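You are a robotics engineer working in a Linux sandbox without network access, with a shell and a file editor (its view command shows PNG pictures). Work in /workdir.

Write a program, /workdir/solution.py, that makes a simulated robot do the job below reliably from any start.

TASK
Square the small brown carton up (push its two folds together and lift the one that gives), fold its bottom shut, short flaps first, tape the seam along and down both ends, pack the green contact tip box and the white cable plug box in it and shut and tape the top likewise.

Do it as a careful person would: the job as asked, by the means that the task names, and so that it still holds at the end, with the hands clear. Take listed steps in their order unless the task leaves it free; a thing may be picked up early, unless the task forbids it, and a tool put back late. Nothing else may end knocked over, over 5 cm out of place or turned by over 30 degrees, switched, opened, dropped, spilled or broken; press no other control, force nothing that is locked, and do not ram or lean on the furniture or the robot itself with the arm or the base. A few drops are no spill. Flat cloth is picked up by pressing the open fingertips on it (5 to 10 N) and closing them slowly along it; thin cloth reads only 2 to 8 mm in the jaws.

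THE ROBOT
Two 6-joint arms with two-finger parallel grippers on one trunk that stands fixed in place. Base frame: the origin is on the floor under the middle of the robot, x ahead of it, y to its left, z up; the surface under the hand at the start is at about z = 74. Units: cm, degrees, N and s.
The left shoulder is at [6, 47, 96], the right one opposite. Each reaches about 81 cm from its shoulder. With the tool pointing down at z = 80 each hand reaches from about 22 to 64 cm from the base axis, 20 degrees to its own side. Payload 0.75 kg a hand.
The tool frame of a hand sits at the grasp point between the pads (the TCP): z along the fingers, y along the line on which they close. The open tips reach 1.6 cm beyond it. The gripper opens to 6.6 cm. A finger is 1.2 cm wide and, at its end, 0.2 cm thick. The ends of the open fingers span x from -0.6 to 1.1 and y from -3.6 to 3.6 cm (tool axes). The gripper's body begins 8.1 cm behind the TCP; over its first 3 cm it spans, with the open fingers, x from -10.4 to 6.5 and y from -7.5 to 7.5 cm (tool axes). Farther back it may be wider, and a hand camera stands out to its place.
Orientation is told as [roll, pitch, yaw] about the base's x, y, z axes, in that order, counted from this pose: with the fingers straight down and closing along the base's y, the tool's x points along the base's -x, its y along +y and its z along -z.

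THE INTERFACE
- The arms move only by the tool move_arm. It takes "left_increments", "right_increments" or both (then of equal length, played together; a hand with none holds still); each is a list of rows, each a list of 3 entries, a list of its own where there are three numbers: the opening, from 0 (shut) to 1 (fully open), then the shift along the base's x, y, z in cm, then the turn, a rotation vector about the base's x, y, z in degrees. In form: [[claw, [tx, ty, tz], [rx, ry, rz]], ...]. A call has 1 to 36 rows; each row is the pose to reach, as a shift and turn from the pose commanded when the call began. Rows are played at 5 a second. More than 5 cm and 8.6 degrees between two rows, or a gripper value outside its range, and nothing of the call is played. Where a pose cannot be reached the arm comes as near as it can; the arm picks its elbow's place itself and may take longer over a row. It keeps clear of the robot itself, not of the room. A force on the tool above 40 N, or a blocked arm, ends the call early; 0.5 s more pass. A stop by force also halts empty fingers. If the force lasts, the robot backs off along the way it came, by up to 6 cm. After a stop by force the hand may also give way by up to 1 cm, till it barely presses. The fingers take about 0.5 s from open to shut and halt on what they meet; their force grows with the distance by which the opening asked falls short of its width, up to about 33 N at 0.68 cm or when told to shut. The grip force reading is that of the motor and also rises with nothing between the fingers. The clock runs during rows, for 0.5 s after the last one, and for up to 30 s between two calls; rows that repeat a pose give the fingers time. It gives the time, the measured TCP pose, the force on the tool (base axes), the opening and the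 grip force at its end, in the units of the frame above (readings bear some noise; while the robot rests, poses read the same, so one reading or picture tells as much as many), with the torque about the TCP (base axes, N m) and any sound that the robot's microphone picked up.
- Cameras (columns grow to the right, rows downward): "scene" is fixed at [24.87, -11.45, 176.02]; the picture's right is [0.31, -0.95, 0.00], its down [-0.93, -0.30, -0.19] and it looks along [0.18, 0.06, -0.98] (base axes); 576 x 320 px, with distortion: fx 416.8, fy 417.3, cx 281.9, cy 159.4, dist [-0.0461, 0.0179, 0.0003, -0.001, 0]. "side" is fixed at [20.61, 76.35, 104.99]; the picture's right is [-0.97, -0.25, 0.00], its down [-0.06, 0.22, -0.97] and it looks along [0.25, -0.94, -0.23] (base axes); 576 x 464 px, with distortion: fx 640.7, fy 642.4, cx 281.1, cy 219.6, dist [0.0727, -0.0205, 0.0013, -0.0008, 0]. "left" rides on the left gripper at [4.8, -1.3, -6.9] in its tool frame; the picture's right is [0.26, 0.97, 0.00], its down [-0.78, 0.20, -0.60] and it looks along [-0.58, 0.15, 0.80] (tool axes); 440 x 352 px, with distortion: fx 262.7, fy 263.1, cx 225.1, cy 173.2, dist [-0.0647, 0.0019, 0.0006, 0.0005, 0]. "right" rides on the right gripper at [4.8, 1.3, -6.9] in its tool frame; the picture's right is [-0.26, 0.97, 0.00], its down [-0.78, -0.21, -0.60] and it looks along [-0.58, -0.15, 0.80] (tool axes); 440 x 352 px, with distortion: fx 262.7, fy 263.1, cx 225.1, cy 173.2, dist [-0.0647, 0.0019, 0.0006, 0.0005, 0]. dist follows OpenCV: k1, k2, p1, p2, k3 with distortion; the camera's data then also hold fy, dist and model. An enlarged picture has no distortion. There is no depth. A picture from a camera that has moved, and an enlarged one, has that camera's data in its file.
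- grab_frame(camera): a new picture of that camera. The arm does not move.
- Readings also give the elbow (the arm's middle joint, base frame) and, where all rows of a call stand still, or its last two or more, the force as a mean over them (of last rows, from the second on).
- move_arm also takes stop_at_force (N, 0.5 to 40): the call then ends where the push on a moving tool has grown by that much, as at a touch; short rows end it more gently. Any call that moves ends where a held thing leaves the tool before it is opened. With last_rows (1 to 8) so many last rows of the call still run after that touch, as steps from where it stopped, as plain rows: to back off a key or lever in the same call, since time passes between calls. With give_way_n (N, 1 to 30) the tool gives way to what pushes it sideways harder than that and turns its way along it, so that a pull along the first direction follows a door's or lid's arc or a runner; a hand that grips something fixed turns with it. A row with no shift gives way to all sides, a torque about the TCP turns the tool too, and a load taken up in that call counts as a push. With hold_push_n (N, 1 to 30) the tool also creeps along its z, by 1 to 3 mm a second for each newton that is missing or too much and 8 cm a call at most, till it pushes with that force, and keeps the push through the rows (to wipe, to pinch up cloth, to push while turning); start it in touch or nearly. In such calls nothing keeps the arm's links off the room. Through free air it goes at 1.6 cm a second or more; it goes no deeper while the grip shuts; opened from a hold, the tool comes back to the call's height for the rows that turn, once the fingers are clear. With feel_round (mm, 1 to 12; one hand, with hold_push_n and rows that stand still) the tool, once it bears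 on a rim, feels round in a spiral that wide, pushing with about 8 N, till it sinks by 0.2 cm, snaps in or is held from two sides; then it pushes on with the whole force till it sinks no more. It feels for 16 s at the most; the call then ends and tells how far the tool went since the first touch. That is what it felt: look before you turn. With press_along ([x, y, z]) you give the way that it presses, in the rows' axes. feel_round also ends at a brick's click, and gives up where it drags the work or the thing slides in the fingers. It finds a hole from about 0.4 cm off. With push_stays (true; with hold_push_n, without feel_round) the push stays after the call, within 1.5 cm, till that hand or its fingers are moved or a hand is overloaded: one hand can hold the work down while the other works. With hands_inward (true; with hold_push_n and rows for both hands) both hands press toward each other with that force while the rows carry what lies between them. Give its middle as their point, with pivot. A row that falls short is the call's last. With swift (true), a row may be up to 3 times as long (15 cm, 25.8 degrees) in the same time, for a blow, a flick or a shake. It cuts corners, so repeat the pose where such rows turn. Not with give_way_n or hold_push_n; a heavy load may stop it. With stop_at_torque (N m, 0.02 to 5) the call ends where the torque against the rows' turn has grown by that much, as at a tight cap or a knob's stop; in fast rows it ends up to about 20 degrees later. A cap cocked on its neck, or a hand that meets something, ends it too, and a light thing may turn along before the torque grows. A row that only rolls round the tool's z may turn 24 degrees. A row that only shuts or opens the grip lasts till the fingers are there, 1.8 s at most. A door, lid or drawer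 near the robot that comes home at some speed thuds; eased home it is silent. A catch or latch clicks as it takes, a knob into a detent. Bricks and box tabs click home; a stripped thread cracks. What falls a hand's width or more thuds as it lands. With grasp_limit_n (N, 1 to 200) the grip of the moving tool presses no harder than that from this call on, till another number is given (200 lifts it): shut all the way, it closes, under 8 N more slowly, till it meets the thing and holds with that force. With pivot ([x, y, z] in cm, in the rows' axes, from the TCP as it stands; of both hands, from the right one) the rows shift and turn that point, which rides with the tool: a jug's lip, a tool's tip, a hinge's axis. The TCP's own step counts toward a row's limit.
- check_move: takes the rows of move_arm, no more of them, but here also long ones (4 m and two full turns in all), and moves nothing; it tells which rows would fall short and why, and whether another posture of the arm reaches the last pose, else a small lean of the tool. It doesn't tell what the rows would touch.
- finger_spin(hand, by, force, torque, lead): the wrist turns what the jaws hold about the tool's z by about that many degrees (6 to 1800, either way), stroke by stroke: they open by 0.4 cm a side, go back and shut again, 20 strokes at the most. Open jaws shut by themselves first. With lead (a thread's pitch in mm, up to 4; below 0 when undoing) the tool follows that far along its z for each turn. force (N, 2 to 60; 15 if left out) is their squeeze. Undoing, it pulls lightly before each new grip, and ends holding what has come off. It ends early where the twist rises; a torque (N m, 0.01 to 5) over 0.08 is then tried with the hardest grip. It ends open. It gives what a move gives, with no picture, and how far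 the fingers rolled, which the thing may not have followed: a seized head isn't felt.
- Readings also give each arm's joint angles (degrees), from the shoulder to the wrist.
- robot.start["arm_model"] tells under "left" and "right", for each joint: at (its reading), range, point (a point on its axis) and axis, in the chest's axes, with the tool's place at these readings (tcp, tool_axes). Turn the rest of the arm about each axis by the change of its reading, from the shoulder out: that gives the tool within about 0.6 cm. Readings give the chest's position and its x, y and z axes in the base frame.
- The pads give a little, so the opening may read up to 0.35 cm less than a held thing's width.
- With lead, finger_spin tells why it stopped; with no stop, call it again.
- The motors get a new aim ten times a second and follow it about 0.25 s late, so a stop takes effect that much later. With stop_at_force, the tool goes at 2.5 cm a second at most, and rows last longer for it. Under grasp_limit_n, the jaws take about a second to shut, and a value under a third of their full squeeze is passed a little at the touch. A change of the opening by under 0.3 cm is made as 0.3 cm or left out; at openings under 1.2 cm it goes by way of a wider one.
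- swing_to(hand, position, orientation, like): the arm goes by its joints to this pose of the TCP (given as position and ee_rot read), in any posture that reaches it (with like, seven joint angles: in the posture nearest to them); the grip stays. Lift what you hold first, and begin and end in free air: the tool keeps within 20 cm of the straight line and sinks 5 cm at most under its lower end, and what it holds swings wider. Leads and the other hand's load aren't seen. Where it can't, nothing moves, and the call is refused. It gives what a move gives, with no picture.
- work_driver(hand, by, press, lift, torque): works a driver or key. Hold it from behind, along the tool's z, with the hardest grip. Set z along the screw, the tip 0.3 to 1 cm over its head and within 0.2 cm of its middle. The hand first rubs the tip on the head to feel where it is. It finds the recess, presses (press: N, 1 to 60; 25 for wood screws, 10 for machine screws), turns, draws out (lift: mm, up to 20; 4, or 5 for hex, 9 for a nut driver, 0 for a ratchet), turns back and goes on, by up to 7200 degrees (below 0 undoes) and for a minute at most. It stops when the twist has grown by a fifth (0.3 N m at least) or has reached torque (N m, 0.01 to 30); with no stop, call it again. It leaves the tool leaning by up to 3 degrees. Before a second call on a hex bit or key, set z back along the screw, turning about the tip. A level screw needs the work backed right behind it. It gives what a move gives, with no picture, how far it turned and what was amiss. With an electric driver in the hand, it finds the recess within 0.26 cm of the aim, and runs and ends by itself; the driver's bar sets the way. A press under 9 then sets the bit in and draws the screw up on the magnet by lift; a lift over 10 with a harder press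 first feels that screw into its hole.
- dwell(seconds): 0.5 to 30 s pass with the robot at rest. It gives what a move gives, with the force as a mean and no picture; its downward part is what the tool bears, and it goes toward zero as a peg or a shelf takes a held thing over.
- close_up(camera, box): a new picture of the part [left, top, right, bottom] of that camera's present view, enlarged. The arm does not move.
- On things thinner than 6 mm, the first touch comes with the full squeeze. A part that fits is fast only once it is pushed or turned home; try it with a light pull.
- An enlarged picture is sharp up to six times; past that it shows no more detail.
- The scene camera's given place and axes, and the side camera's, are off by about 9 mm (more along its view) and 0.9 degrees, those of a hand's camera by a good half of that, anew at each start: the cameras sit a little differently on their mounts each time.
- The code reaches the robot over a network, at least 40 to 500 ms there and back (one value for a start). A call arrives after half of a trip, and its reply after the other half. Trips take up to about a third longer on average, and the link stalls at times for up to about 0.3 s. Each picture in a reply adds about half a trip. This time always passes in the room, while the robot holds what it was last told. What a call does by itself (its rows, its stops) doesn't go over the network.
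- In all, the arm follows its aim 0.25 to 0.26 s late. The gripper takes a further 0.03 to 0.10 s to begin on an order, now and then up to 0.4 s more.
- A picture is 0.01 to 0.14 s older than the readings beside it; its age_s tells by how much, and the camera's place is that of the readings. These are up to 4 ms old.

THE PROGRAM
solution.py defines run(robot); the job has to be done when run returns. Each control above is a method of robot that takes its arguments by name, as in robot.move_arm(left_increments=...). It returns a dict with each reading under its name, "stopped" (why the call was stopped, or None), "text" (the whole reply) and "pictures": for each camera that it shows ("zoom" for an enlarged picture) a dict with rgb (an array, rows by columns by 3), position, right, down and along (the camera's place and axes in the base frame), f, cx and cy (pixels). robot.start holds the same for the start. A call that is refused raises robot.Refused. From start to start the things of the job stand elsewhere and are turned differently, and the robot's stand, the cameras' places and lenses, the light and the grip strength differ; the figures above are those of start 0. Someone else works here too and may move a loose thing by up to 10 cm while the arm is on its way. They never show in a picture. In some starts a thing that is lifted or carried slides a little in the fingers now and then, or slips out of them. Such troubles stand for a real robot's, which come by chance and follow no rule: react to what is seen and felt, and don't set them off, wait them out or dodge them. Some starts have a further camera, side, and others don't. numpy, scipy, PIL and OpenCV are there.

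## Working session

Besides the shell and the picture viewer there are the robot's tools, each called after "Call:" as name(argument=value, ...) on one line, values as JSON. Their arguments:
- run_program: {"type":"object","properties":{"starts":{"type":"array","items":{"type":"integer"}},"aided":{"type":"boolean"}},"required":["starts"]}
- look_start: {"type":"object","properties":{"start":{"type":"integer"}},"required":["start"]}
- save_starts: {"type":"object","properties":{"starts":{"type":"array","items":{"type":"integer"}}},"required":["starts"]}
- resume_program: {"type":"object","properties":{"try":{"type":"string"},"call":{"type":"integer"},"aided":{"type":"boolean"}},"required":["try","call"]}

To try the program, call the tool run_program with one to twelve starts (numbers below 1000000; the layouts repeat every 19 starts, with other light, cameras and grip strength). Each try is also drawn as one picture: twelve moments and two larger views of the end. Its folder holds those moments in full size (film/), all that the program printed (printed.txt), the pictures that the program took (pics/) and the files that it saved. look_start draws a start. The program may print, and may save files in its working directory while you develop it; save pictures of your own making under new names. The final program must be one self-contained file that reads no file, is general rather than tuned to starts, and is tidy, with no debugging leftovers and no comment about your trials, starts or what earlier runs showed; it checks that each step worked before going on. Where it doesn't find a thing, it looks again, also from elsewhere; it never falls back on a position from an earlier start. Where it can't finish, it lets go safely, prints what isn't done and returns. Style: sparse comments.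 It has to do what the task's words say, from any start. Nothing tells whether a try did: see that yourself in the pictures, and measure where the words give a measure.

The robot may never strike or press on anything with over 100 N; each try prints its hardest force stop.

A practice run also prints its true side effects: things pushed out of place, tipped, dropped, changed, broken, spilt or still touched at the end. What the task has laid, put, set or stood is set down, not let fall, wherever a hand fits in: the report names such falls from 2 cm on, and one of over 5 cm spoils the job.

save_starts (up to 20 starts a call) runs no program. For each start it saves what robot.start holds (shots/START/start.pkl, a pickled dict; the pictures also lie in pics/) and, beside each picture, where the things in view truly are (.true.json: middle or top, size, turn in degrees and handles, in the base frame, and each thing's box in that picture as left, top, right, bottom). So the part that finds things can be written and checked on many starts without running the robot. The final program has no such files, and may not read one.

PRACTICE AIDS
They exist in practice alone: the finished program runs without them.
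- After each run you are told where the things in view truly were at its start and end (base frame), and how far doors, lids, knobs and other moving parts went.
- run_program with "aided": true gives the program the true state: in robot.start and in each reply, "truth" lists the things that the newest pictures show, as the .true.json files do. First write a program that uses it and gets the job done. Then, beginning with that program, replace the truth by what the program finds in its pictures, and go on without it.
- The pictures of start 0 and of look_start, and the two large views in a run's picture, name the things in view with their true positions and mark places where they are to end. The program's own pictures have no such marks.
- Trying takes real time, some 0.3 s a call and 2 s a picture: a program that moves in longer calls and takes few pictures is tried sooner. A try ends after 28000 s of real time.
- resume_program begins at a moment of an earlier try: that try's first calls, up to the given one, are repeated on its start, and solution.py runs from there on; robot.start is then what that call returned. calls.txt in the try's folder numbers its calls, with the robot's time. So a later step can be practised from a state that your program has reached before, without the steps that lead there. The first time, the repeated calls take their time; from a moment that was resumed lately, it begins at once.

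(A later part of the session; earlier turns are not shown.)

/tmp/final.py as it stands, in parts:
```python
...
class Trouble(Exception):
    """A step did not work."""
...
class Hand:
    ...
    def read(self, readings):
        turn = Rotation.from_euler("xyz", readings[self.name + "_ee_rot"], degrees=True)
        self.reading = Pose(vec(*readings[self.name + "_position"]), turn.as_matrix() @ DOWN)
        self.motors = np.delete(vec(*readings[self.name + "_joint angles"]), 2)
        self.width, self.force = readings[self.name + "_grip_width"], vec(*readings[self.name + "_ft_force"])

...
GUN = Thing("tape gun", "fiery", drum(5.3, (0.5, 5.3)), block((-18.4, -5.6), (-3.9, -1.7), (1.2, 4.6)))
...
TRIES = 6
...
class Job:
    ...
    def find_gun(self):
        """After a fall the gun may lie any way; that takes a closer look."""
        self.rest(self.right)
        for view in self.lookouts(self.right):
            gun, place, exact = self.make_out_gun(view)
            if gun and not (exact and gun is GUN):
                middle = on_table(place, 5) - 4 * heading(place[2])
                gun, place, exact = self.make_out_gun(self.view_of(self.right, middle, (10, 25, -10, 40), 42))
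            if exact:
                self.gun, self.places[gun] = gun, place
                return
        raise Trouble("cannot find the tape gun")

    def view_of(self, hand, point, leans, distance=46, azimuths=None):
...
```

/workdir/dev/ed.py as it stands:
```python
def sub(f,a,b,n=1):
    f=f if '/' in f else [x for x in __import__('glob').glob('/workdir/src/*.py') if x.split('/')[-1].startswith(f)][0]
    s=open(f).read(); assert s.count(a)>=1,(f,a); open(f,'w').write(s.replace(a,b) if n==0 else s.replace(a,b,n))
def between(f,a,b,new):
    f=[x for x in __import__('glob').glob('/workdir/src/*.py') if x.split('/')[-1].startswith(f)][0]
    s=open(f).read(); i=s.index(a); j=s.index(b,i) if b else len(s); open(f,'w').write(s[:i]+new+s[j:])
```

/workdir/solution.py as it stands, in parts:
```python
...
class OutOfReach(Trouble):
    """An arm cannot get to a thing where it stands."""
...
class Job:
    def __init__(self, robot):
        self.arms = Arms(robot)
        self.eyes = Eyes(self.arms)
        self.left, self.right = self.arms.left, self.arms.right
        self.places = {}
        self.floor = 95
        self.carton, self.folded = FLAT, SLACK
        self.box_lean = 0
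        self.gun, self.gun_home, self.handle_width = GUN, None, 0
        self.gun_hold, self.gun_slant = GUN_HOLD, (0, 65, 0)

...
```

```bash
cd /workdir; cat src/b_arm.py src/g_pack.py
```

```text
# ---------------------------------------------------------------- arms

LIMITS = vec([-130, 130], [-104, 70], [2, 162], [-175, 175], [-105, 126], [-175, 175])
UPPER_ARM, FOREARM, WRIST = vec(5.955, 0, 30), 30.0, 20.0
FLANGE = rot(Y, -90) @ DOWN
FRICTION = vec(0.25, 0.95, 0.62, 0.37, 0.42, 0.37)  # degrees that a moving joint trails by
COMPLIANCE = vec(0.31, 0.55, 0.3, 0.78, 0.5, 1.5)  # degrees per N m
SAG = (3.8 * Z, vec(0, 0, -12))
# Outline of the gripper in its tool frame: tips, rail, camera, bracket, motor.
OUTLINE = vec([0, 3.6, 1.6], [0, -3.6, 1.6], [0, 7.5, -8.5], [0, -7.5, -8.5], [0, 7.5, -11],
              [0, -7.5, -11], [6.5, 0, -7], [-10.4, 0, -8.5], [-10.4, 0, -13], [3, 0, -20], [-3, 0, -20])


def leeway(q):
    """How far joints are from their limits and from the straight wrist."""
    return min((q - LIMITS[:, 0]).min(), (LIMITS[:, 1] - q).min(), 1.5 * (abs(q[4]) - 6))


class Hand:
    """One arm. Poses and joints are the true ones; only `reading` and `command` are the motors'."""

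    def __init__(self, name, readings):
        self.name = name
        self.side = 1 if name == "right" else -1
        self.shoulder = vec(*readings["chest position"]) + readings["arm_model"][name]["point"][1]
        self.offsets, self.bias = np.zeros(6), np.zeros(6)
        self.opening, self.push, self.interrupted = OPEN, None, None
        self.free()
        self.read(readings)
        self.lose_command(self.reading)

    def take(self, thing, weight, centre, solid=OUTLINE):
        """Allow from now on for a thing in the fingers, told in the tool's frame."""
        self.busy, self.holds, self.load, self.outline = True, thing, (weight * Z, centre), np.vstack([OUTLINE, solid])

    def free(self):
        self.busy, self.holds, self.load, self.outline = False, None, None, OUTLINE

    def read(self, readings):
        turn = Rotation.from_euler("xyz", readings[self.name + "_ee_rot"], degrees=True)
        self.reading = Pose(vec(*readings[self.name + "_position"]), turn.as_matrix() @ DOWN)
        self.motors = np.delete(vec(*readings[self.name + "_joint angles"]), 2)
        self.width, self.force = readings[self.name + "_grip_width"], vec(*readings[self.name + "_ft_force"])

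    @property
    def at(self):
        return self.pose_of(self.motors + self.offsets)

    def lose_command(self, guess):
        """The robot has set its commanded pose itself, somewhere near the guess."""
        self.command, self.in_step = guess, False
        self.restart()

    def restart(self):
        """Plan the next move from where the hand is, not from where it was meant to be."""
        self.goal, self.q = self.at, self.motors + self.offsets
        asked = self.solve(self.command, self.motors)
        lag = 0 if asked is None else asked - self.motors - self.bias - self.give(self.q)
        self.lag = np.clip(lag / FRICTION, -1, 1)

    def chain(self, q):
        base = rot(Z, self.side * q[0])
        elbow = self.shoulder + base @ rot(Y, q[1]) @ UPPER_ARM
        forearm = base @ rot(Y, q[1] + q[2] - 90)
        wrist = elbow + FOREARM * forearm[:, 0]
        rolled = forearm @ rot(X, self.side * q[3])
        R = rolled @ rot(Y, q[4]) @ rot(X, self.side * q[5]) @ FLANGE
        axes = [self.side * Z, base[:, 1], base[:, 1], self.side * forearm[:, 0], rolled[:, 1], self.side * R[:, 2]]
        points = [self.shoulder, self.shoulder, elbow, wrist, wrist, wrist]
        return Pose(wrist + WRIST * R[:, 2], R), np.array(axes), np.array(points)

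    def pose_of(self, q):
        return self.chain(q)[0]

    def stretch(self, pose):
        return np.linalg.norm(pose.p - WRIST * pose.R[:, 2] - self.shoulder)

    def off_platform(self, pose):
        points = pose.p + self.outline @ pose.R.T
        points[:, 1] = np.abs(points[:, 1])
        return (points - PLATFORM).max(axis=1).min()

    def postures(self, pose):
        """The joints for a pose, with the wrist bent one way and the other."""
        d = pose.p - WRIST * pose.R[:, 2] - self.shoulder
        length, upper = np.linalg.norm(d), np.linalg.norm(UPPER_ARM)
        if length > upper + FOREARM - 0.05:
            return []
        rise = np.arctan2(d[2], np.hypot(d[0], d[1]))
        up = rise + np.arccos((upper ** 2 + length ** 2 - FOREARM ** 2) / (2 * upper * length))
        down = rise - np.arccos((FOREARM ** 2 + length ** 2 - upper ** 2) / (2 * FOREARM * length))
        q2 = 90 - np.degrees(up + np.arctan2(UPPER_ARM[0], UPPER_ARM[2]))
        q3 = 90 - np.degrees(down) - q2
        M = (rot(Z, bearing(d)) @ rot(Y, q2 + q3 - 90)).T @ pose.R @ FLANGE.T
        q5 = np.degrees(np.arccos(np.clip(M[0, 0], -1, 1)))
        q1, q4, q6 = self.side * vec(bearing(d), bearing([-M[2, 0], M[1, 0]]), bearing([M[0, 2], M[0, 1]]))
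        return [vec(q1, q2, q3, q4, q5, q6), vec(q1, q2, q3, wrap(q4 + 180), -q5, wrap(q6 + 180))]

    def solve(self, pose, near):
        """The joints for a pose, with the wrist bent the same way as in `near`; None if it is too far."""
        options = self.postures(pose)
        return near + wrap(options[int(near[4] < 0)] - near) if options else None

    def plan(self, path):
        """The leeway that a path leaves, and the posture to begin it in."""
        poses = [path[0]] + [p for a, b in zip(path, path[1:]) for p in between(a, b, steps_between(a, b, 3, 6))]
        reach = 8 * min(min(60.3 - self.stretch(pose), self.off_platform(pose) - 1.7) for pose in poses)
        if reach < 0:
            return reach, None
        options = []
        for first in self.postures(path[0]):
            worst, q = min(reach, 25), first
            for pose in poses:
                q = self.solve(pose, q)
                worst = min(worst, leeway(q))
            options.append((worst, first))
        return max(options, key=lambda option: min(option[0], 12) + 4 * (option[1][4] * self.q[4] > 0))

    def choose(self, paths, enough=10):
        """The first of the paths that suits the arm well, or else the one that suits it best."""
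        best, best_margin = None, 0
        for path in paths:
            margin = self.plan(path)[0]
            if margin > enough:
                return path
            if margin > best_margin:
                best, best_margin = path, margin
        if best is None:
            raise OutOfReach(f"the {self.name} hand cannot reach its work")
        return best

    def lowest(self, pose):
        return pose.p[2] + (self.outline @ pose.R[2]).min()

    def lift(self, q, floor):
        """Postures that go straight up, as far as reach and wrist allow, till the hand is above a height."""
        way, pose = [q], self.pose_of(q)
        while self.lowest(pose) < floor - 0.1:
            pose = shifted(pose, min(floor - self.lowest(pose), 3.5) * Z)
            while self.stretch(pose) > max(60.6 - 0.6 * len(way), 58.5):
                pose = shifted(pose, unit((self.shoulder - pose.p + WRIST * pose.R[:, 2]) * vec(1, 1, 0)) / 4)
            q = self.solve(pose, way[-1])
            if leeway(q) < min(leeway(way[-1]), 9) or abs(q[3] - way[-1][3]) > 15:
                q[3:] = way[-1][3:]
            way.append(q)
            pose = self.pose_of(q)
        return way

    def route(self, q, floor, opening=None):
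        """Up to the floor, over by the joints, and down to a posture."""
        up, down = self.lift(self.q, floor), self.lift(q, floor)[::-1]
        steps = int(np.abs((down[0] - up[-1]) * vec(1, 1, 1, 0.8, 0.8, 0.6)).max() / 3.5) + 1
        over = np.linspace(up[-1], down[0], steps + 1)[1:-1]
        for joints in over:
            while self.lowest(self.pose_of(joints)) < floor - 1:
                joints[1] -= 0.5
        return ([self.pose_of(joints)._replace(q=joints) for joints in up[1:]]
                + [self.pose_of(joints)._replace(opening=opening, q=joints) for joints in (*over, *down, q, q)])

    def leg(self, target, steps):
        if target.q is None:
            return between(self.goal, target, steps)
        return [self.pose_of(q)._replace(opening=target.opening, q=q) for q in np.linspace(self.q, target.q, steps + 1)[1:]]

    def torques(self, q, force, point):
        pose, axes, points = self.chain(q)
        return (np.cross(pose.p + pose.R @ point - points, force) * axes).sum(axis=1) / 100

    def give(self, q, push=None):
        loads = [load for load in (SAG, self.load, push) if load is not None]
        return COMPLIANCE * sum(self.torques(q, *load) for load in loads)

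    def advance(self, pose, push):
        """Take the pose as the goal; returns the command that allows for the joints' friction and give."""
        q = self.solve(pose, self.q) if pose.q is None else pose.q
        if q is None:
            raise Trouble(f"the {self.name} hand cannot reach {np.round(pose.p)}")
        self.lag = np.clip(self.lag + (q - self.q) / 0.12, -1, 1)
        self.goal, self.q, self.push, self.interrupted = Pose(pose.p, pose.R), q, push, None
        if pose.opening is not None:
            self.opening = pose.opening
        asked = q - self.offsets + self.bias + FRICTION * self.lag + self.give(q, push)
        return self.pose_of(asked)._replace(opening=self.opening)


class Arms:
    def __init__(self, robot):
        self.robot = robot
        self.left, self.right = Hand("left", robot.start), Hand("right", robot.start)
        self.rips = 0

    def call(self, control, **arguments):
        try:
            reply = getattr(self.robot, control)(**arguments)
        except self.robot.Refused as refusal:
            raise Trouble(f"the robot refused a move ({refusal})") from None
        self.left.read(reply)
        self.right.read(reply)
        self.rips += sum(line.count("rip") for line in reply["text"].splitlines() if line.startswith("heard"))
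        return reply

    def rows_for(self, paths, speed, turn, push):
        """Commands for each hand, and for each row the number of the pose that it leads to."""
        rows, numbers = {hand: [hand.command] for hand in paths}, []
        for number in range(max(map(len, paths.values()))):
            targets = {hand: path[min(number, len(path) - 1)] for hand, path in paths.items()}
            steps = max(steps_between(hand.goal, target, speed, turn) for hand, target in targets.items())
            legs = {hand: hand.leg(target, steps) for hand, target in targets.items()}
            for step in range(steps):
                commands = {hand: hand.advance(leg[step], push.get(hand)) for hand, leg in legs.items()}
                parts = max(steps_between(rows[hand][-1], row, 4.8, 8.3) for hand, row in commands.items())
                for hand, row in commands.items():
                    rows[hand] += between(rows[hand][-1], row, parts)
                numbers += [number] * parts
        return {hand: row[1:] for hand, row in rows.items()}, numbers

    def play(self, rows):
        """One call. If it is cut short harmlessly, returns its last row and whether that row is done with."""
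        before = {hand: (hand.reading, hand.width) for hand in (self.left, self.right)}
        reply = self.call("move_arm", **{hand.name + "_increments": [
            [min(row.opening / OPEN, 1), (row.p - hand.command.p).tolist(), to_rotvec(row.R @ hand.command.R.T).tolist()]
            for row in rows[hand]] for hand in rows})
        short = re.search(r"(\w+) hand out of reach.*?row (\d+).*?short by ([\d.]+)", reply["text"])
        if reply["stopped"]:
            for hand, (reading, _) in before.items():
                if hand.busy and (hand not in rows or f"({hand.name} hand" not in reply["stopped"]):
                    hand.interrupted = hand.goal
                hand.lose_command(hand.reading if hand in rows else reading)
            for hand, (_, width) in before.items():
                if hand.opening == 0 and hand.width < width / 2 - 0.02:
                    hand.free()
                    raise Trouble("a thing slipped out of the fingers")
            if "left the tool" not in reply["stopped"]:
                raise Trouble("the arm was stopped: " + reply["stopped"])
            return int((re.findall(r"row (\d+)", reply["stopped"]) or [1])[0]) - 1, False
        last = int(short[2]) - 1 if short else -1
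        for hand in rows:
            hand.command = rows[hand][last]
            if short:
                hand.lose_command(hand.command if hand.name != short[1] or float(short[3]) < 1 else hand.reading)
        return (last, True) if short else None

    def move(self, paths, speed=2.5, turn=5.5, push=None):
        """Lead hands through their lists of poses in step, allowing for the forces that they are to push with."""
        paths = {hand: [path] if isinstance(path, Pose) else path for hand, path in paths.items()}
        push = dict(push or {})
        for _ in range(8):
            for hand in (self.left, self.right):
                # A stop of one arm also takes the other's push away.
                if hand.interrupted and hand not in paths:
                    paths[hand], push[hand] = [hand.interrupted], hand.push
            rows, numbers = self.rows_for(paths, speed, turn, push)
            for first in range(0, len(numbers), 36):
                cut = self.play({hand: rows[hand][first:first + 36] for hand in paths})
                if cut:
                    break
            else:
                return
            done = numbers[first + cut[0]] + cut[1]
            if done > numbers[-1]:
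                return
            paths = {hand: path[min(done, len(path) - 1):] for hand, path in paths.items()}
        raise Trouble("the arm cannot follow its path")

    def press(self, poses, push=None, speed=1.2):
        self.move({hand: [pose] * 2 for hand, pose in poses.items()}, speed, push=push)

    def bear_down(self, hand, pose, reading):
        """Press the fingertips down, harder by degrees, till the force reads so much."""
        for force in range(2, 14, 2):
            self.move({hand: [pose] * 2}, 0.8, push={hand: (-force * Z, TIP * Z)})
            if hand.force[2] > reading:
                return

    def settle(self, *hands, within=0.2):
        """Work off what the hands miss their goals by. For free air only."""
        for _ in range(2):
            off = [hand for hand in hands if np.linalg.norm(hand.at.p - hand.goal.p) > within]
            if not off:
                return
            for hand in off:
                miss = np.clip(hand.q - hand.motors - hand.offsets, -1.5, 1.5)
                hand.bias, hand.q = hand.bias + miss, hand.q - miss
            self.move({hand: [hand.goal] * 2 for hand in off})

    def grip(self, hand, opening):
        self.move({hand: [hand.goal._replace(opening=opening)] * 4})
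        return hand.width

    def swing(self, hand, q):
        """Go by the robot's own joint move, after which the commanded pose is known exactly."""
        pose = hand.pose_of(q - hand.offsets + hand.give(q))
        angles = Rotation.from_matrix(pose.R @ DOWN.T).as_euler("xyz", degrees=True)
        reply = self.call("swing_to", hand=hand.name, position=pose.p.tolist(), orientation=angles.tolist(),
                          like=np.insert(q - hand.offsets, 2, 0).tolist())
        if reply["stopped"]:
            hand.lose_command(hand.reading)
        else:
            hand.command, hand.in_step = pose, True
            hand.restart()

    def flip_wrist(self, hand, q, floor):
        """Plain moves do not get through the straight wrist, so swing through it, high up at the robot's side."""
        straight = vec(0, -30, 100, (hand.q[3] + q[3]) / 2, 14 * np.sign(hand.q[4]), (hand.q[5] + q[5]) / 2)
        self.move({hand: hand.route(straight, floor)}, 4, 7.5)
        self.swing(hand, straight * vec(1, 1, 1, 1, -1, 1))

    def travel(self, paths, floor):
        """Bring hands to the beginning of their paths, in postures that suit all of the path."""
        routes = {}
        for hand, path in paths.items():
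            path = [path] if isinstance(path, Pose) else path
            if np.abs(hand.motors + hand.offsets - hand.q).max() > 20:
                hand.restart()
            q = hand.plan(path)[1]
            if q is None:
                raise OutOfReach(f"the {hand.name} hand cannot reach {np.round(path[0].p)}")
            if q[4] * hand.q[4] < 0:
                self.flip_wrist(hand, q, floor)
            routes[hand], hand.bias = hand.route(q, floor, path[0].opening), np.zeros(6)
        if routes:
            self.move(routes, 4, 7.5)
        for hand, route in routes.items():
            if not hand.in_step:
                with suppress(Trouble):
                    self.swing(hand, route[-1].q)



    # ------------------------------------------------------------ packing

    def at_end_wall(self, hand, place, height, roll=None, back=0.0):
        """Fingertips on the hand's own end wall: spread and square to it they hold, shut and aslant they are a pivot."""
        inward = -hand.side * heading(place[2])
        if roll is None:
            R = rot(inward, -45 * (hand is self.right)) @ aim(bearing(inward), 55)
        else:
            R = rot(inward, roll) @ aim(bearing(inward), 90 - 8 * cos(roll))
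        contact = on_table(place, height) - (12.35 + back + 0.6 * abs(R[:, 0] @ inward)) * inward
        return Pose(contact - TIP * R[:, 2], R, 0 if roll is None else 6)

    def clamp(self, driver, way):
        """Take the carton between the hands along way(), a list of places, heights and rolls of the driving hand."""
        hands = (self.left, self.right)

        def poses(step, back=0.0, up=0.0):
            place, height, roll = step
            return {hand: self.at_end_wall(hand, place, height + up, roll if hand is driver else None, back) for hand in hands}

        def paths():
            steps = [poses(way()[0], 4, 3), *map(poses, way()), poses(way()[-1], 3, 3)]
            return {hand: [step[hand] for step in steps] for hand in hands}

        self.approach(self.carton, paths)
        self.arms.move(poses(way()[0], 1.8))
        self.arms.settle(*hands)
        self.places[self.carton][:2] -= 0.7 * driver.side * heading(self.places[self.carton][2])[:2]
        steps = way()
        self.arms.move({driver: poses(steps[0])[driver]}, 0.8)
        for part in [steps[:1] * 2] + [steps[i:i + 4] for i in range(1, len(steps), 4)]:
            push = {hand: (-13 * hand.side * heading(part[-1][0][2]), TIP * Z) for hand in hands}
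            self.arms.move({hand: [poses(step)[hand] for step in part] for hand in hands}, 1.2, 5, push)
            cshow(f"clamp {part[-1][2]:.0f}")
        self.arms.move({hand: [poses(steps[-1], *away)[hand] for away in ((0.5, 0), (3, 0), (3, 3))] for hand in hands}, 1.0)
        self.places[self.carton][:3] = steps[-1][0]

    def slide_carton(self, target):
        def way():
            start = self.places[UPTURNED][:3]
            return [(start + (target - start) * done, 13.5, 0) for done in np.linspace(0, 1, 9)]

        self.clamp(self.left, way)

    def turn_upright(self):
        def roll():
            start = self.places[UPTURNED][:3]
            return [(start + (self.pack_place - start) * done,
                     np.interp(done, (0, 0.1, 0.2, 0.7, 0.95, 1), (11.15, 14, 16, 16, 10, 7.3)), 180 - sense * 180 * done)
                    for done in np.linspace(0, 1, 21)]

        if not self.stands_open(UPRIGHT):
            self.look(UPTURNED)
            if not self.is_at(self.pack_place):
                self.slide_carton(self.pack_place)
            sense = np.sign(self.right.q[4])
            self.places[UPRIGHT] = vec(*self.pack_place, *UNFOLDED)
            self.clamp(self.right, roll)
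        if not self.stands_open(UPRIGHT):
            raise Trouble("the carton does not stand open side up")
        self.floor, self.folded = 96, BRACED

    def pack_box(self, box, tilt):
        """The gripper only just fits the opening, so it is tilted to set a box down at one side."""
        hand = self.left

        def path():
            lean = np.clip(self.box_lean, 18, 27)
            R = rot(heading(self.places[UPRIGHT][2]), tilt) @ self.toward(0, lean)
            down = Pose(self.on_rim(0.5, 9.2 * sin(tilt), 0), R)
            down = shifted(down, (TABLE + 2 * BOARD - hand.lowest(down)) * Z)
            aside = np.sign(tilt) * heading(self.places[UPRIGHT][2] + 90)
            return {hand: [Pose(self.on_rim(-2.5, 0, 10.5 + box.size[2]), self.toward(0, lean + 5))] + [
                shifted(down, up * Z + off * aside) for up, off in ((11, 0.5), (6, 0.5), (4, -0.3), (1.5, -0.3), (0, 0))]}

        self.pick_box(box, (20, 26, 12, 33))
        *entry, down = self.approach(UPRIGHT, path)[hand]
        try:
            self.arms.move({hand: entry[1]})
            self.arms.settle(hand)
            probe("entry" + F(), True)
            self.arms.move({hand: entry[2:4]}, 1.2)
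            probe("entry" + F(), True)
            self.arms.press({hand: down}, {hand: (-3 * Z, TIP * Z)}, 0.8)
            probe("down" + F(), True, 'left')
            if hand.at.p[2] > down.p[2] + 1.5:
                raise Trouble(f"the {box.name} does not go down into the carton")
            hand.free()
            self.arms.grip(hand, OPEN)
        finally:
            self.arms.move({hand: [pose for pose in entry[:0:-1] if pose.p[2] > hand.at.p[2]] + entry[:1]}, 1.5)
        probe("out" + F(), True, 'left')
        log(things(self.arms.robot.truth).get(box.name))
        self.rest(hand)

    def shows_inside(self, box, view):
        colours, opening = view.colours, self.between_walls(view, UPRIGHT, UPRIGHT.size[2] + FLAP)
        pale = colours.warmth < 0.55 * np.median(colours.warmth[opening])
        shows = colours.green if box is GREEN_BOX else pale & (colours.light > 50) & ~closed(colours.green, 25)
        parts = blobs(shows & opening & self.between_walls(view, UPRIGHT, box.size[2]), 5)
        area = parts[0].sum() / view.scale(on_table(self.places[UPRIGHT], box.size[2])) ** 2 if parts else 0
        log("  inside", box.name, area)
        return area > 12

    def look_inside(self):
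        place = self.places[UPRIGHT]
        view = self.view_of(self.left, on_table(place, 4), (0, 5, 10, 15), 42, [place[2]])
        self.rest(self.left)
        return view

    def is_packed(self, box):
        """A flap can hide a box from overhead, so one that is gone from its place is also looked for with the hand."""
        self.look(UPRIGHT)
        if self.shows_inside(box, self.eyes.view_round(UPRIGHT.at(self.places[UPRIGHT]))):
            return True
        return not self.glance(box) and self.shows_inside(box, self.look_inside())

    def pack(self):
        for box, tilt in ((GREEN_BOX, 22), (WHITE_BOX, -18)):
            if not self.is_packed(box):
                self.pack_box(box, tilt)
        if not all(map(self.is_packed, BOXES)):
            raise Trouble("a box is not to be seen in the carton")
```

```bash
cd /workdir; sed -n 1,60p src/a_geom.py; cat dev/final.py; cat dev/mockall.sh; cat dev/ends.py
```

```text
"""Erect a flat carton, shut and tape its bottom, pack two boxes in it, shut and tape its top.

Units are cm, degrees and N, in the robot's base frame.
"""
import re
from collections import namedtuple
from contextlib import contextmanager, suppress
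from copy import copy
from functools import cached_property
from itertools import groupby, product

import cv2
import numpy as np
from scipy.optimize import least_squares
from scipy.spatial.transform import Rotation

X, Y, Z = np.eye(3)
DOWN = np.diag([-1.0, 1.0, -1.0])
TABLE = 74.0
PLATFORM = np.array([18.0, 62.0, 83.3])  # front, side and top of the plate that the arms stand on
TIP, OPEN = 1.6, 6.6
BOARD, FLAP = 0.35, 8.5

Pose = namedtuple("Pose", "p R opening q", defaults=[None, None])


class Trouble(Exception):
    """A step did not work."""


class OutOfReach(Trouble):
    """An arm cannot get to a thing where it stands."""


@contextmanager
def carrying_on():
    """For a step that is tried again if it does not work."""
    try:
        yield
    except Trouble as trouble:
        print(f"Trying again: {trouble}.")
        log("  RETRY", trouble, '>'.join(f.name for f in traceback.extract_tb(trouble.__traceback__)[1:]))


def vec(*values):
    return np.array(values, float)


def unit(v):
    return np.asarray(v, float) / np.linalg.norm(v)


def sin(angle):
    return np.sin(np.radians(angle))


def cos(angle):
    return np.cos(np.radians(angle))


#!/usr/bin/env python3
"""final.py [out]: build the finished program (no dev code)"""
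import glob,os,re,sys,ast,subprocess
os.chdir('/workdir')
text=''.join(open(f).read() for f in sorted(glob.glob('src/[a-z]_*.py')))
DEV=('probe','log','gshow','cshow')
drop=set()
for n in ast.walk(ast.parse(text)):
    if isinstance(n,ast.Expr) and isinstance(n.value,ast.Call) and getattr(n.value.func,'id','') in DEV:
        drop|=set(range(n.lineno,n.end_lineno+1))
L=[l for i,l in enumerate(text.split('\n'),1) if i not in drop and not l.endswith('# dev')]
text=re.sub(r'\n{4,}','\n\n\n','\n'.join(L)).rstrip()+'\n'
ast.parse(text)
out=sys.argv[1] if len(sys.argv)>1 else 'solution.py'
open(out,'w').write(text); print(out,text.count('\n'),'lines')
for w in ('truth','pickle','probe','traceback','open(','contrasts'):
    for l in text.split('\n'):
        if re.search(r'(?<![\w.])'+re.escape(w),l): print('!!',l)
#!/bin/bash
# mockall.sh starts... : dry-run the whole job (two at a time), then build the whole job for real
cd /workdir; dev/b.py "survey mock_clear $(python3 -c "exec(open('dev/order.py').read());print(*ALL[2:])")"
printf '%s\n' "$@" | xargs -P2 -I{} sh -c 'MD=/tmp/mock{} python3 dev/mock.py {} 2>&1 | grep -v "^  [^!]\|^MARK\|^$\|^{" | cut -c1-160 | uniq | tail -5'
dev/b.py ...
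#!/usr/bin/env python3
"""ends.py RUN [first] [n]: last hand pictures (top tape ends) + last overhead of each start"""
import sys,glob,os
from PIL import Image,ImageDraw
os.chdir('/workdir')
ds=sorted(glob.glob(f'runs/{sys.argv[1]}_start*'))
if len(sys.argv)>2: ds=[d for d in ds if d.split('start')[1] in sys.argv[2:]]
def num(f): return int(os.path.basename(f).split('_')[0])
W=Image.new('RGB',(300*6,240*((len(ds)+1)//2))); D=ImageDraw.Draw(W)
for k,d in enumerate(ds):
    P={c:sorted(glob.glob(f'{d}/pics/*_{c}.png'),key=num) for c in('left','right','zoom')}
    l=P['left'][-1]; r=min((f for f in P['right'] if num(f)>num(l)),key=num,default=P['right'][-1]); z=[f for f in P['zoom'] if num(f)<num(l)][-1]
    for i,f in enumerate((l,z,r)):
        im=Image.open(f).convert('RGB'); w,h=im.size
        im=im.crop((70,20,370,260)) if i!=1 else im.crop((w//2-h*5//8,0,w//2+h*5//8,h)).resize((300,240))
        xy=(300*(3*(k%2)+i),240*(k//2)); W.paste(im,xy); D.text((xy[0]+3,xy[1]+3),d.split('start')[1]+' '+os.path.basename(f),fill=(255,255,0))
W.save('m1.png')
```

```bash
cd /workdir; cat src/e_flaps.py
```

```text
    def tip_over(self):
        """Pinch the upper bottom flap and with it turn the carton bottom up, onto the work place."""
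        hand = self.right

        def path(turn, slant):
            yaw, poses = self.places[FLAT][2], []
            start, end = on_table(self.places[FLAT], 8.85), on_table(self.work_place, 18)
            for done in np.linspace(0, 1, 13):
                tilt, over = min(135 * done, 90), max(done - 0.25, 0) / 0.75
                M = rot(Z, yaw + 90 + (self.work_place[2] - yaw + turn) * over) @ rot(Y, tilt)
                middle = start + (end - start) * vec(over, over, min(tilt / 30, 1))
                poses.append(Pose(middle + M @ vec(-12.2, 0, 8.7), M @ aim(slant, 90, -90)))
            before = Pose(backed(poses[0], 5.4 / cos(slant)).p + 1.5 * Z, aim(yaw + 90 + slant, 72, -90), OPEN)
            return [before, *poses, shifted(poses[-1], -4.6 * Z)]

        self.rest(self.left)
        *carry, down = self.pinch(hand, lambda: (path(turn, slant) for turn in (-180, 0) for slant in (25, 15, 35, 45)))
        hand.take(FLAT, 1.1, 10 * Z)
        self.places[UPTURNED], self.floor = vec(*self.work_place, *UNFOLDED), 104
        self.arms.move({hand: carry})
        probe(f"carried {hand.width}", True)
        self.arms.move({hand: [down] * 2}, 0.8)
        hand.free()
        self.unpinch(hand, 4)

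    def between_walls(self, view, carton, height):
        """Mask of a standing carton's inside at a height above the table."""
        place = self.places[carton]
        return view.fill([block((-11, 11), (-7.5, 7.5), (height,)) @ rot(Z, place[2]).T + on_table(place)])

    def stands_open(self, carton):
        """Whether the carton is found standing so, with the shade of its inside to be seen from overhead."""
        if carton in self.places and self.carton is not carton:
            with suppress(Trouble):
                self.rest(self.left, self.right)
                self.look(carton)
                view = self.eyes.view_round(carton.at(self.places[carton]))
                if np.median(view.colours.light[self.between_walls(view, carton, carton.size[2] + FLAP)]) < 170:
                    self.carton = carton
        return self.carton is carton

    def stand_up(self):
        if not self.stands_open(UPTURNED):
            self.square_up()
            self.tip_over()
        if not self.stands_open(UPTURNED):
            raise Trouble("the carton does not stand bottom up")

    # ------------------------------------------------------------ folding the flaps

    def on_rim(self, along, across, up):
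        """A point told from the middle of the carton's opening: to the right, away and up."""
        place = self.places[self.carton]
        return on_table(place, self.carton.size[2] + up) + rot(Z, place[2]) @ vec(along + across * sin(place[3]), across, 0)

    def toward(self, azimuth, lean, roll=0):
        return aim(self.places[self.carton][2] + azimuth, lean, roll)

    def pinch(self, hand, plan):
        """Take a flap between the fingers; plan() gives paths from before it. Returns the rest of the one chosen."""
        before, grip, *rest = self.approach(self.carton, lambda: {hand: hand.choose(plan())})[hand]
        self.arms.move({hand: [before, grip]}, 1.5)
        self.arms.settle(hand)
        if np.linalg.norm(hand.at.p - grip.p) > 1.5 or not 0.1 < self.arms.grip(hand, 0) < 0.6:
            raise Trouble("the fingers missed the flap")
        probe(f"pinched {hand.width}", True)
        hand.busy = True
        return rest

    def unpinch(self, hand, opening):
        self.arms.grip(hand, opening)
        self.arms.move({hand: backed(hand.goal, 6.5)})
        hand.free()

    def is_at(self, target, ease=1):
        return (np.abs(self.places[self.carton][:3] - target) < ease * vec(1.2, 1.5, 3)).all()

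    def bring(self, hand, target):
        """Slide the carton to a place by the flap that the hand holds."""
        for _ in range(3):
            self.look(self.carton)
            if self.is_at(target):
                return
            self.arms.move({hand: [self.carried(self.carton, hand.goal, target)] * 2}, 1.2, 3)
            self.places[self.carton][:3] = target

    def twist_short_flap(self):
        """Paths that grip the left short flap from above and twist it inward."""
        yaw, skew = self.places[self.carton][2:4]
        for lean in (25, 35, 15):
            turns = [rot(Z, yaw - skew * (1 - angle / 60)) @ rot(Y, angle) for angle in (0, 25, 40, 55)]
            poses = [Pose(self.on_rim(-12.15, 0, 0) + turn @ vec(0, 1.5, 6.8), turn @ aim(90, lean)) for turn in turns]
            yield [backed(poses[0], 6.5, OPEN)] + poses

    def brace(self):
        """An open sleeve shears at any push, unless a short flap leans in between the long ones."""
        twists = self.pinch(self.right, self.twist_short_flap)
        self.arms.move({self.right: twists + twists[-1:]}, turn=4)
        probe("twisted", True)
        self.folded, self.places[self.carton][LEFT] = BRACED, 24
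        self.arms.move({self.right: twists[::-1]}, turn=4)
        self.unpinch(self.right, 3)
        probe("braced", True)

    def at_short_flap(self, hand, angle, radius, across, swing, off=0.0):
        """Shut fingertips on the short flap at the hand's own end; leaning so, the gripper passes the long flaps' ends."""
        R = self.toward(90 + 90 * hand.side - swing, 48)
        along, up = 12.15 - radius * sin(angle) + (0.2 + off) * cos(angle), radius * cos(angle) + (0.2 + off) * sin(angle)
        corner = vec(np.interp(angle, (30, 50), (-0.6, 1.1)), 0, TIP)
        return Pose(self.on_rim(hand.side * along, across, up) - R @ corner, R, 0)

    def short_stroke(self, hand, first, last):
        def path(swing):
            stroke = [self.at_short_flap(hand, angle, radius, np.interp(angle, (40, 90), (first, last)), swing)
                      for angle, radius in SHORT_STROKE]
            before = self.at_short_flap(hand, 0, 5.5, first, swing, 2.5)
            return [shifted(before, 6 * Z), before, *stroke, stroke[-1], backed(stroke[-1], 9), shifted(before, 6 * Z)]

        return hand.choose(map(path, (12, 20, 5)))

    def crease_short_flap(self, hand, path):
        """Bend it as far in as it goes; it springs back to a little above level."""
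        self.arms.move({hand: path[1]})
        self.arms.settle(hand, within=0.4)
        self.arms.move({hand: path[2:-2]}, 1.2)
        probe(F(), True)
        reached = hand.at.p[2] < hand.goal.p[2] + 2.5
        self.arms.move({hand: path[-2:]})
        probe(F(), True)
        if not reached:
            raise Trouble("a short flap does not fold")
        self.places[self.carton][LEFT if hand is self.left else RIGHT] = 62

    def crease_left_flap(self):
        left, right = self.left, self.right
        paths = self.approach(self.carton, lambda: {
            left: self.short_stroke(left, -2.5, -2.5),
            right: right.choose([self.at_short_flap(right, 0, up, -2.5, swing, off) for up, off in ((11, 4), (1, 2.5), (1, 0))]
                                for swing in (12, 20, 30))})
        self.arms.move({right: paths[right][1:]}, 1.5)
        self.crease_short_flap(left, paths[left])
        self.folded = LEFT_IN
        self.arms.move({right: paths[right][1::-1]})
        self.find(self.carton)

    def about_crease(self, side, pose, angle):
        """A pose turned inward about the crease of the far (1) or near (-1) long flap."""
        crease, turn = self.on_rim(0, 8.65 * side, 0), rot(heading(self.places[self.carton][2]), side * angle)
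        return Pose(crease + turn @ (pose.p - crease), turn @ pose.R)

    def pinch_long_flap(self, side, angle, target):
        """The left hand takes a long flap at about this angle, in a way that lets it twist it and slide the carton."""
        def paths():
            for lean in (75, 85):
                grip = Pose(self.on_rim(-9.5, 8.65 * side, 6), self.toward(0, lean))
                twists = [self.about_crease(side, grip, bent) for bent in (angle, 40, 75, 40)]
                moved = [self.carried(self.carton, pose, target) for pose in twists]
                yield [backed(twists[0], 6.5, OPEN), *([twists[0], *moved] if side > 0 or angle else [*twists, *moved[:1:-1]])]

        self.pinch(self.left, paths)

    def twist(self, side, grip, *angles):
        self.arms.move({self.left: [shifted(self.about_crease(side, grip, angle), -Z) for angle in angles]}, turn=4)
        probe("twisted", True)

    def over_short_flaps(self, along, up):
        """Tilted so, the open right hand has a fingertip on the left short flap and a finger's back on the right one."""
        R = rot(heading(self.places[self.carton][2] + 90), 31) @ self.toward(90, 20)
        return Pose(self.on_rim(along, 1.2, up) - R @ vec(0.25, 3.5 * np.sign(R[2, 1]), TIP), R, OPEN)

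    def onto_long_flap(self, side):
        """The right fingertips come down on a long flap so squarely that they also hold the carton in place."""
        across = heading(self.places[self.carton][2] + 90)
        return self.right.choose([by_tip(self.on_rim(6, 3.5 * side, up), rot(across, tilt) @ self.toward(90, lean), 0)
                                  for up in (11, 5, 0.3)] for tilt, lean in ((15, 0), (15, 8), (25, 8), (35, 8)))

    def check_level(self, hand):
        if abs(hand.at.p[2] - hand.goal.p[2]) > 1.5:
            raise Trouble("a long flap does not lie level under the fingers")

    def take_over(self, side, grip, path):
        """The right hand takes a long flap from the left one, so flat that pressing it does not shove the carton."""
        right = self.right
        self.twist(side, grip, 55, 72, 72)
        self.folded = max(self.folded, FAR_IN)
        self.places[self.carton][[FAR if side > 0 else NEAR, LEFT, RIGHT]] = 90
        self.arms.move({right: path[:2]})
        for up in (3, 2.2, 1.6):
            self.arms.press({right: shifted(path[2], up * Z)}, {right: (-3 * Z, TIP * Z)}, 1.0)
            probe("taken" + F(), True)
            if right.at.p[2] > right.goal.p[2] + 0.1:
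                break
        right.busy = True
        self.unpinch(self.left, 1.8)
        self.arms.bear_down(right, path[2], 19)
        probe("pressed" + F(), True)
        self.check_level(right)

    def trap_short_flaps(self, grip, onward):
        """The far flap only passes over the short ones while both are held level."""
        right = self.right
        path = self.short_stroke(right, 6, 3.5)
        self.arms.travel({right: path}, self.floor)
        self.crease_short_flap(right, path)
        clear, *down = (self.over_short_flaps(*step) for step in ((-6.2, 13), (-6.2, 5), (-5.8, 2), (-5.5, -1.2)))
        self.arms.travel({right: [clear, *down, clear, *onward]}, self.floor)
        self.arms.move({right: down[0]})
        self.arms.move({right: down[1:]}, 1.2)
        probe("both" + F(), True)
        self.twist(1, grip, 25, 45, 45)
        self.arms.move({right: [down[1], clear, onward[0]]}, 1.8)

    def crease_long_flaps(self):
        """Bend the far flap in, then the near one while the right hand holds the carton down by the far one."""
        left, right = self.left, self.right
        bent = 40 * (self.folded == FAR_IN)
        self.pinch_long_flap(1, bent, self.work_place)
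        self.bring(left, self.work_place)
        grip, onto = self.about_crease(1, left.goal, -bent), self.onto_long_flap(1)
        if self.folded == FAR_IN:
            self.arms.travel({right: onto}, self.floor)
        else:
            self.trap_short_flaps(grip, onto)
        self.take_over(1, grip, onto)

        self.pinch_long_flap(-1, 0, self.tape_place)
        grip = left.goal
        self.folded, self.places[self.carton][[FAR, NEAR]] = NEAR_IN, 40
        self.twist(-1, grip, 25, 40, 60, 75, 75, 60)
        self.arms.move({right: [shifted(onto[2], 1.6 * Z), *onto[1::-1]], left: self.about_crease(-1, grip, 40)}, 1.5)
        right.free()
        self.rest(right)

    def fold_long_flaps(self):
        """The right hand takes the near flap over; the left folds the far one and ends up holding both."""
        left, right = self.left, self.right
        onto = self.onto_long_flap(-1)
        self.arms.travel({right: onto}, self.floor)
        self.take_over(-1, self.about_crease(-1, left.goal, -40), onto)
        path = self.approach(self.carton, lambda: {left: left.choose(
            [by_corner(self.on_rim(-3, across - OPEN / 2, up), self.toward(0, lean), OPEN) for across, up in LONG_STROKE]
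            for lean in (45, 35, 52))})[left]
        self.arms.move({left: path[1:]}, 1.0, push={left: (-2 * Z, TIP * Z)})
        self.arms.bear_down(left, path[-1], 16)
        probe("down" + F(), True)
        left.busy = True
        self.arms.move({right: onto[1::-1]})
        right.free()
        probe("shut" + F(), True)
        self.places[self.carton][FAR] = 90
        self.check_level(left)

    def fetch_carton(self, target):
        """Slide the open carton to a place by its near flap, with the hand that reaches it best."""
        bent = 40 * (self.folded >= NEAR_IN)

        def paths(hand):
            for lean in (60, 45, 30) if bent else (30, 20, 45, 10, 60):
                upright = Pose(self.on_rim(9.5 * hand.side, -8.65, 6), self.toward(90 + 90 * hand.side, lean))
                grip = self.about_crease(-1, upright, bent)
                yield [backed(grip, 6.5, OPEN), grip, self.carried(self.carton, grip, target)]

        best = max((self.left, self.right), key=lambda hand: max(hand.plan(path)[0] for path in paths(hand)))
        self.pinch(best, lambda: paths(best))
        self.bring(best, target)
        self.unpinch(best, 3)
        self.rest(best)

    def fold_flaps(self):
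        """Fold all four flaps, going on from where they have been got to. The left hand stays on them."""
        self.places[self.carton][[FAR, NEAR]] = 40 * (self.folded >= vec(FAR_IN, NEAR_IN))
        self.look(self.carton)
        if self.folded == SLACK:
            self.brace()
        if self.folded == BRACED:
            self.crease_left_flap()
        if self.folded < NEAR_IN:
            self.crease_long_flaps()
        else:
            self.pinch_long_flap(-1, 40, self.tape_place)
        self.bring(self.left, self.tape_place)
        self.fold_long_flaps()

    def shut_flaps(self):
        try:
            self.fold_flaps()
        except OutOfReach:
            self.let_go()
            if self.carton is UPRIGHT and self.folded < LEFT_IN:
                self.fetch_carton(self.pack_place)
            else:
                self.fetch_carton(self.work_place if self.folded < NEAR_IN else self.tape_place)
            self.fold_flaps()
```

```bash
cd /workdir; cat > /tmp/e1.py <<'EOF'
exec(open('dev/ed.py').read())
sub('a_','''class OutOfReach(Trouble):
    """An arm cannot get to a thing where it stands."""
''','''class OutOfReach(Trouble):
    """An arm cannot get to a thing where it stands."""


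class Lost(Exception):
    """A thing is nowhere to be seen, however often it is looked for."""
''')
sub('d_','''        self.gun, self.gun_home, self.handle_width = GUN, None, 0
''','''        self.gun, self.gun_home, self.handle_width, self.vain_searches = GUN, None, 0, 0
''')
sub('d_','''                self.gun, self.places[gun] = gun, place
                return
        raise Trouble("cannot find the tape gun")
''','''                self.gun, self.places[gun], self.vain_searches = gun, place, 0
                return
        self.vain_searches += 1
        raise (Trouble if self.vain_searches < TRIES else Lost)("cannot find the tape gun")
''')
EOF
python3 /tmp/e1.py && dev/mockall.sh 0 1 3; dev/final.py; python3 dev/unused.py; diff dev/final_111.py solution.py; awk 'length>128' solution.py
```

```text
== 0 rows 4444
== 1 rows 4398
== 3 rows 4355
solution.py 2153 lines
unused ['_', 'run']
undefined ['refusal', 'trouble']
longest [128, 128, 127, 127, 127, 127, 127, 127]
34a35,38
> class Lost(Exception):
>     """A thing is nowhere to be seen, however often it is looked for."""
> 
> 
924c928
<         self.gun, self.gun_home, self.handle_width = GUN, None, 0
---
>         self.gun, self.gun_home, self.handle_width, self.vain_searches = GUN, None, 0, 0
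997c1001
<                 self.gun, self.places[gun] = gun, place
---
>                 self.gun, self.places[gun], self.vain_searches = gun, place, 0
999c1003,1004
<         raise Trouble("cannot find the tape gun")
---
>         self.vain_searches += 1
>         raise (Trouble if self.vain_searches < TRIES else Lost)("cannot find the tape gun")
1665c1670
<         """Take a fallen gun by its handle and slide it round toward its own place; tip it over if it stands on edge."""
---
>         """Raise a fallen gun's handle and slide it round toward its own place; tip it over if it stands on edge."""
1683c1688,1689
<                 way = [self.carried(gun, grip, place + wrap(target - place) * done) for done in (0.25, 0.5, 0.75, 1)]
---
>                 way = [shifted(self.carried(gun, grip, place + wrap(target - place) * done), up * Z)
>                        for done, up in ((0, 3), (0.25, 3), (0.5, 3), (0.75, 3), (1, 3), (1, 0))]
1692,1694c1698,1704
<             roll = gun.at(self.places[gun])[0]
<             top = vec(*roll.mean(axis=0)[:2], roll[:, 2].max())
<             return top, [self.places[gun] + 7 * heading(bearing(hand.shoulder - top))]
---
>             """A roll on edge would only turn under the fingertips, so they go down behind it."""
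>             place = self.places[gun]
>             middle, axis = gun.at(place)[0].mean(axis=0), heading(place[2])
>             way = heading(bearing(hand.shoulder - middle))
>             if on_edge and abs(way @ axis) > 0.6:
>                 way = np.sign(way @ axis) * axis
>             return middle + (1.7 * Z - 6.3 * way if on_edge else 2.4 * Z), [place + 7 * way]
1828c1838
<         return Pose(vec(self.work_place[0] + 7, -60, 100), turn @ self.roller_at((0, 0, 3)).R)
---
>         return Pose(vec(max(self.edge + 18, 38), -60, 100), turn @ self.roller_at((0, 0, 3)).R)
```

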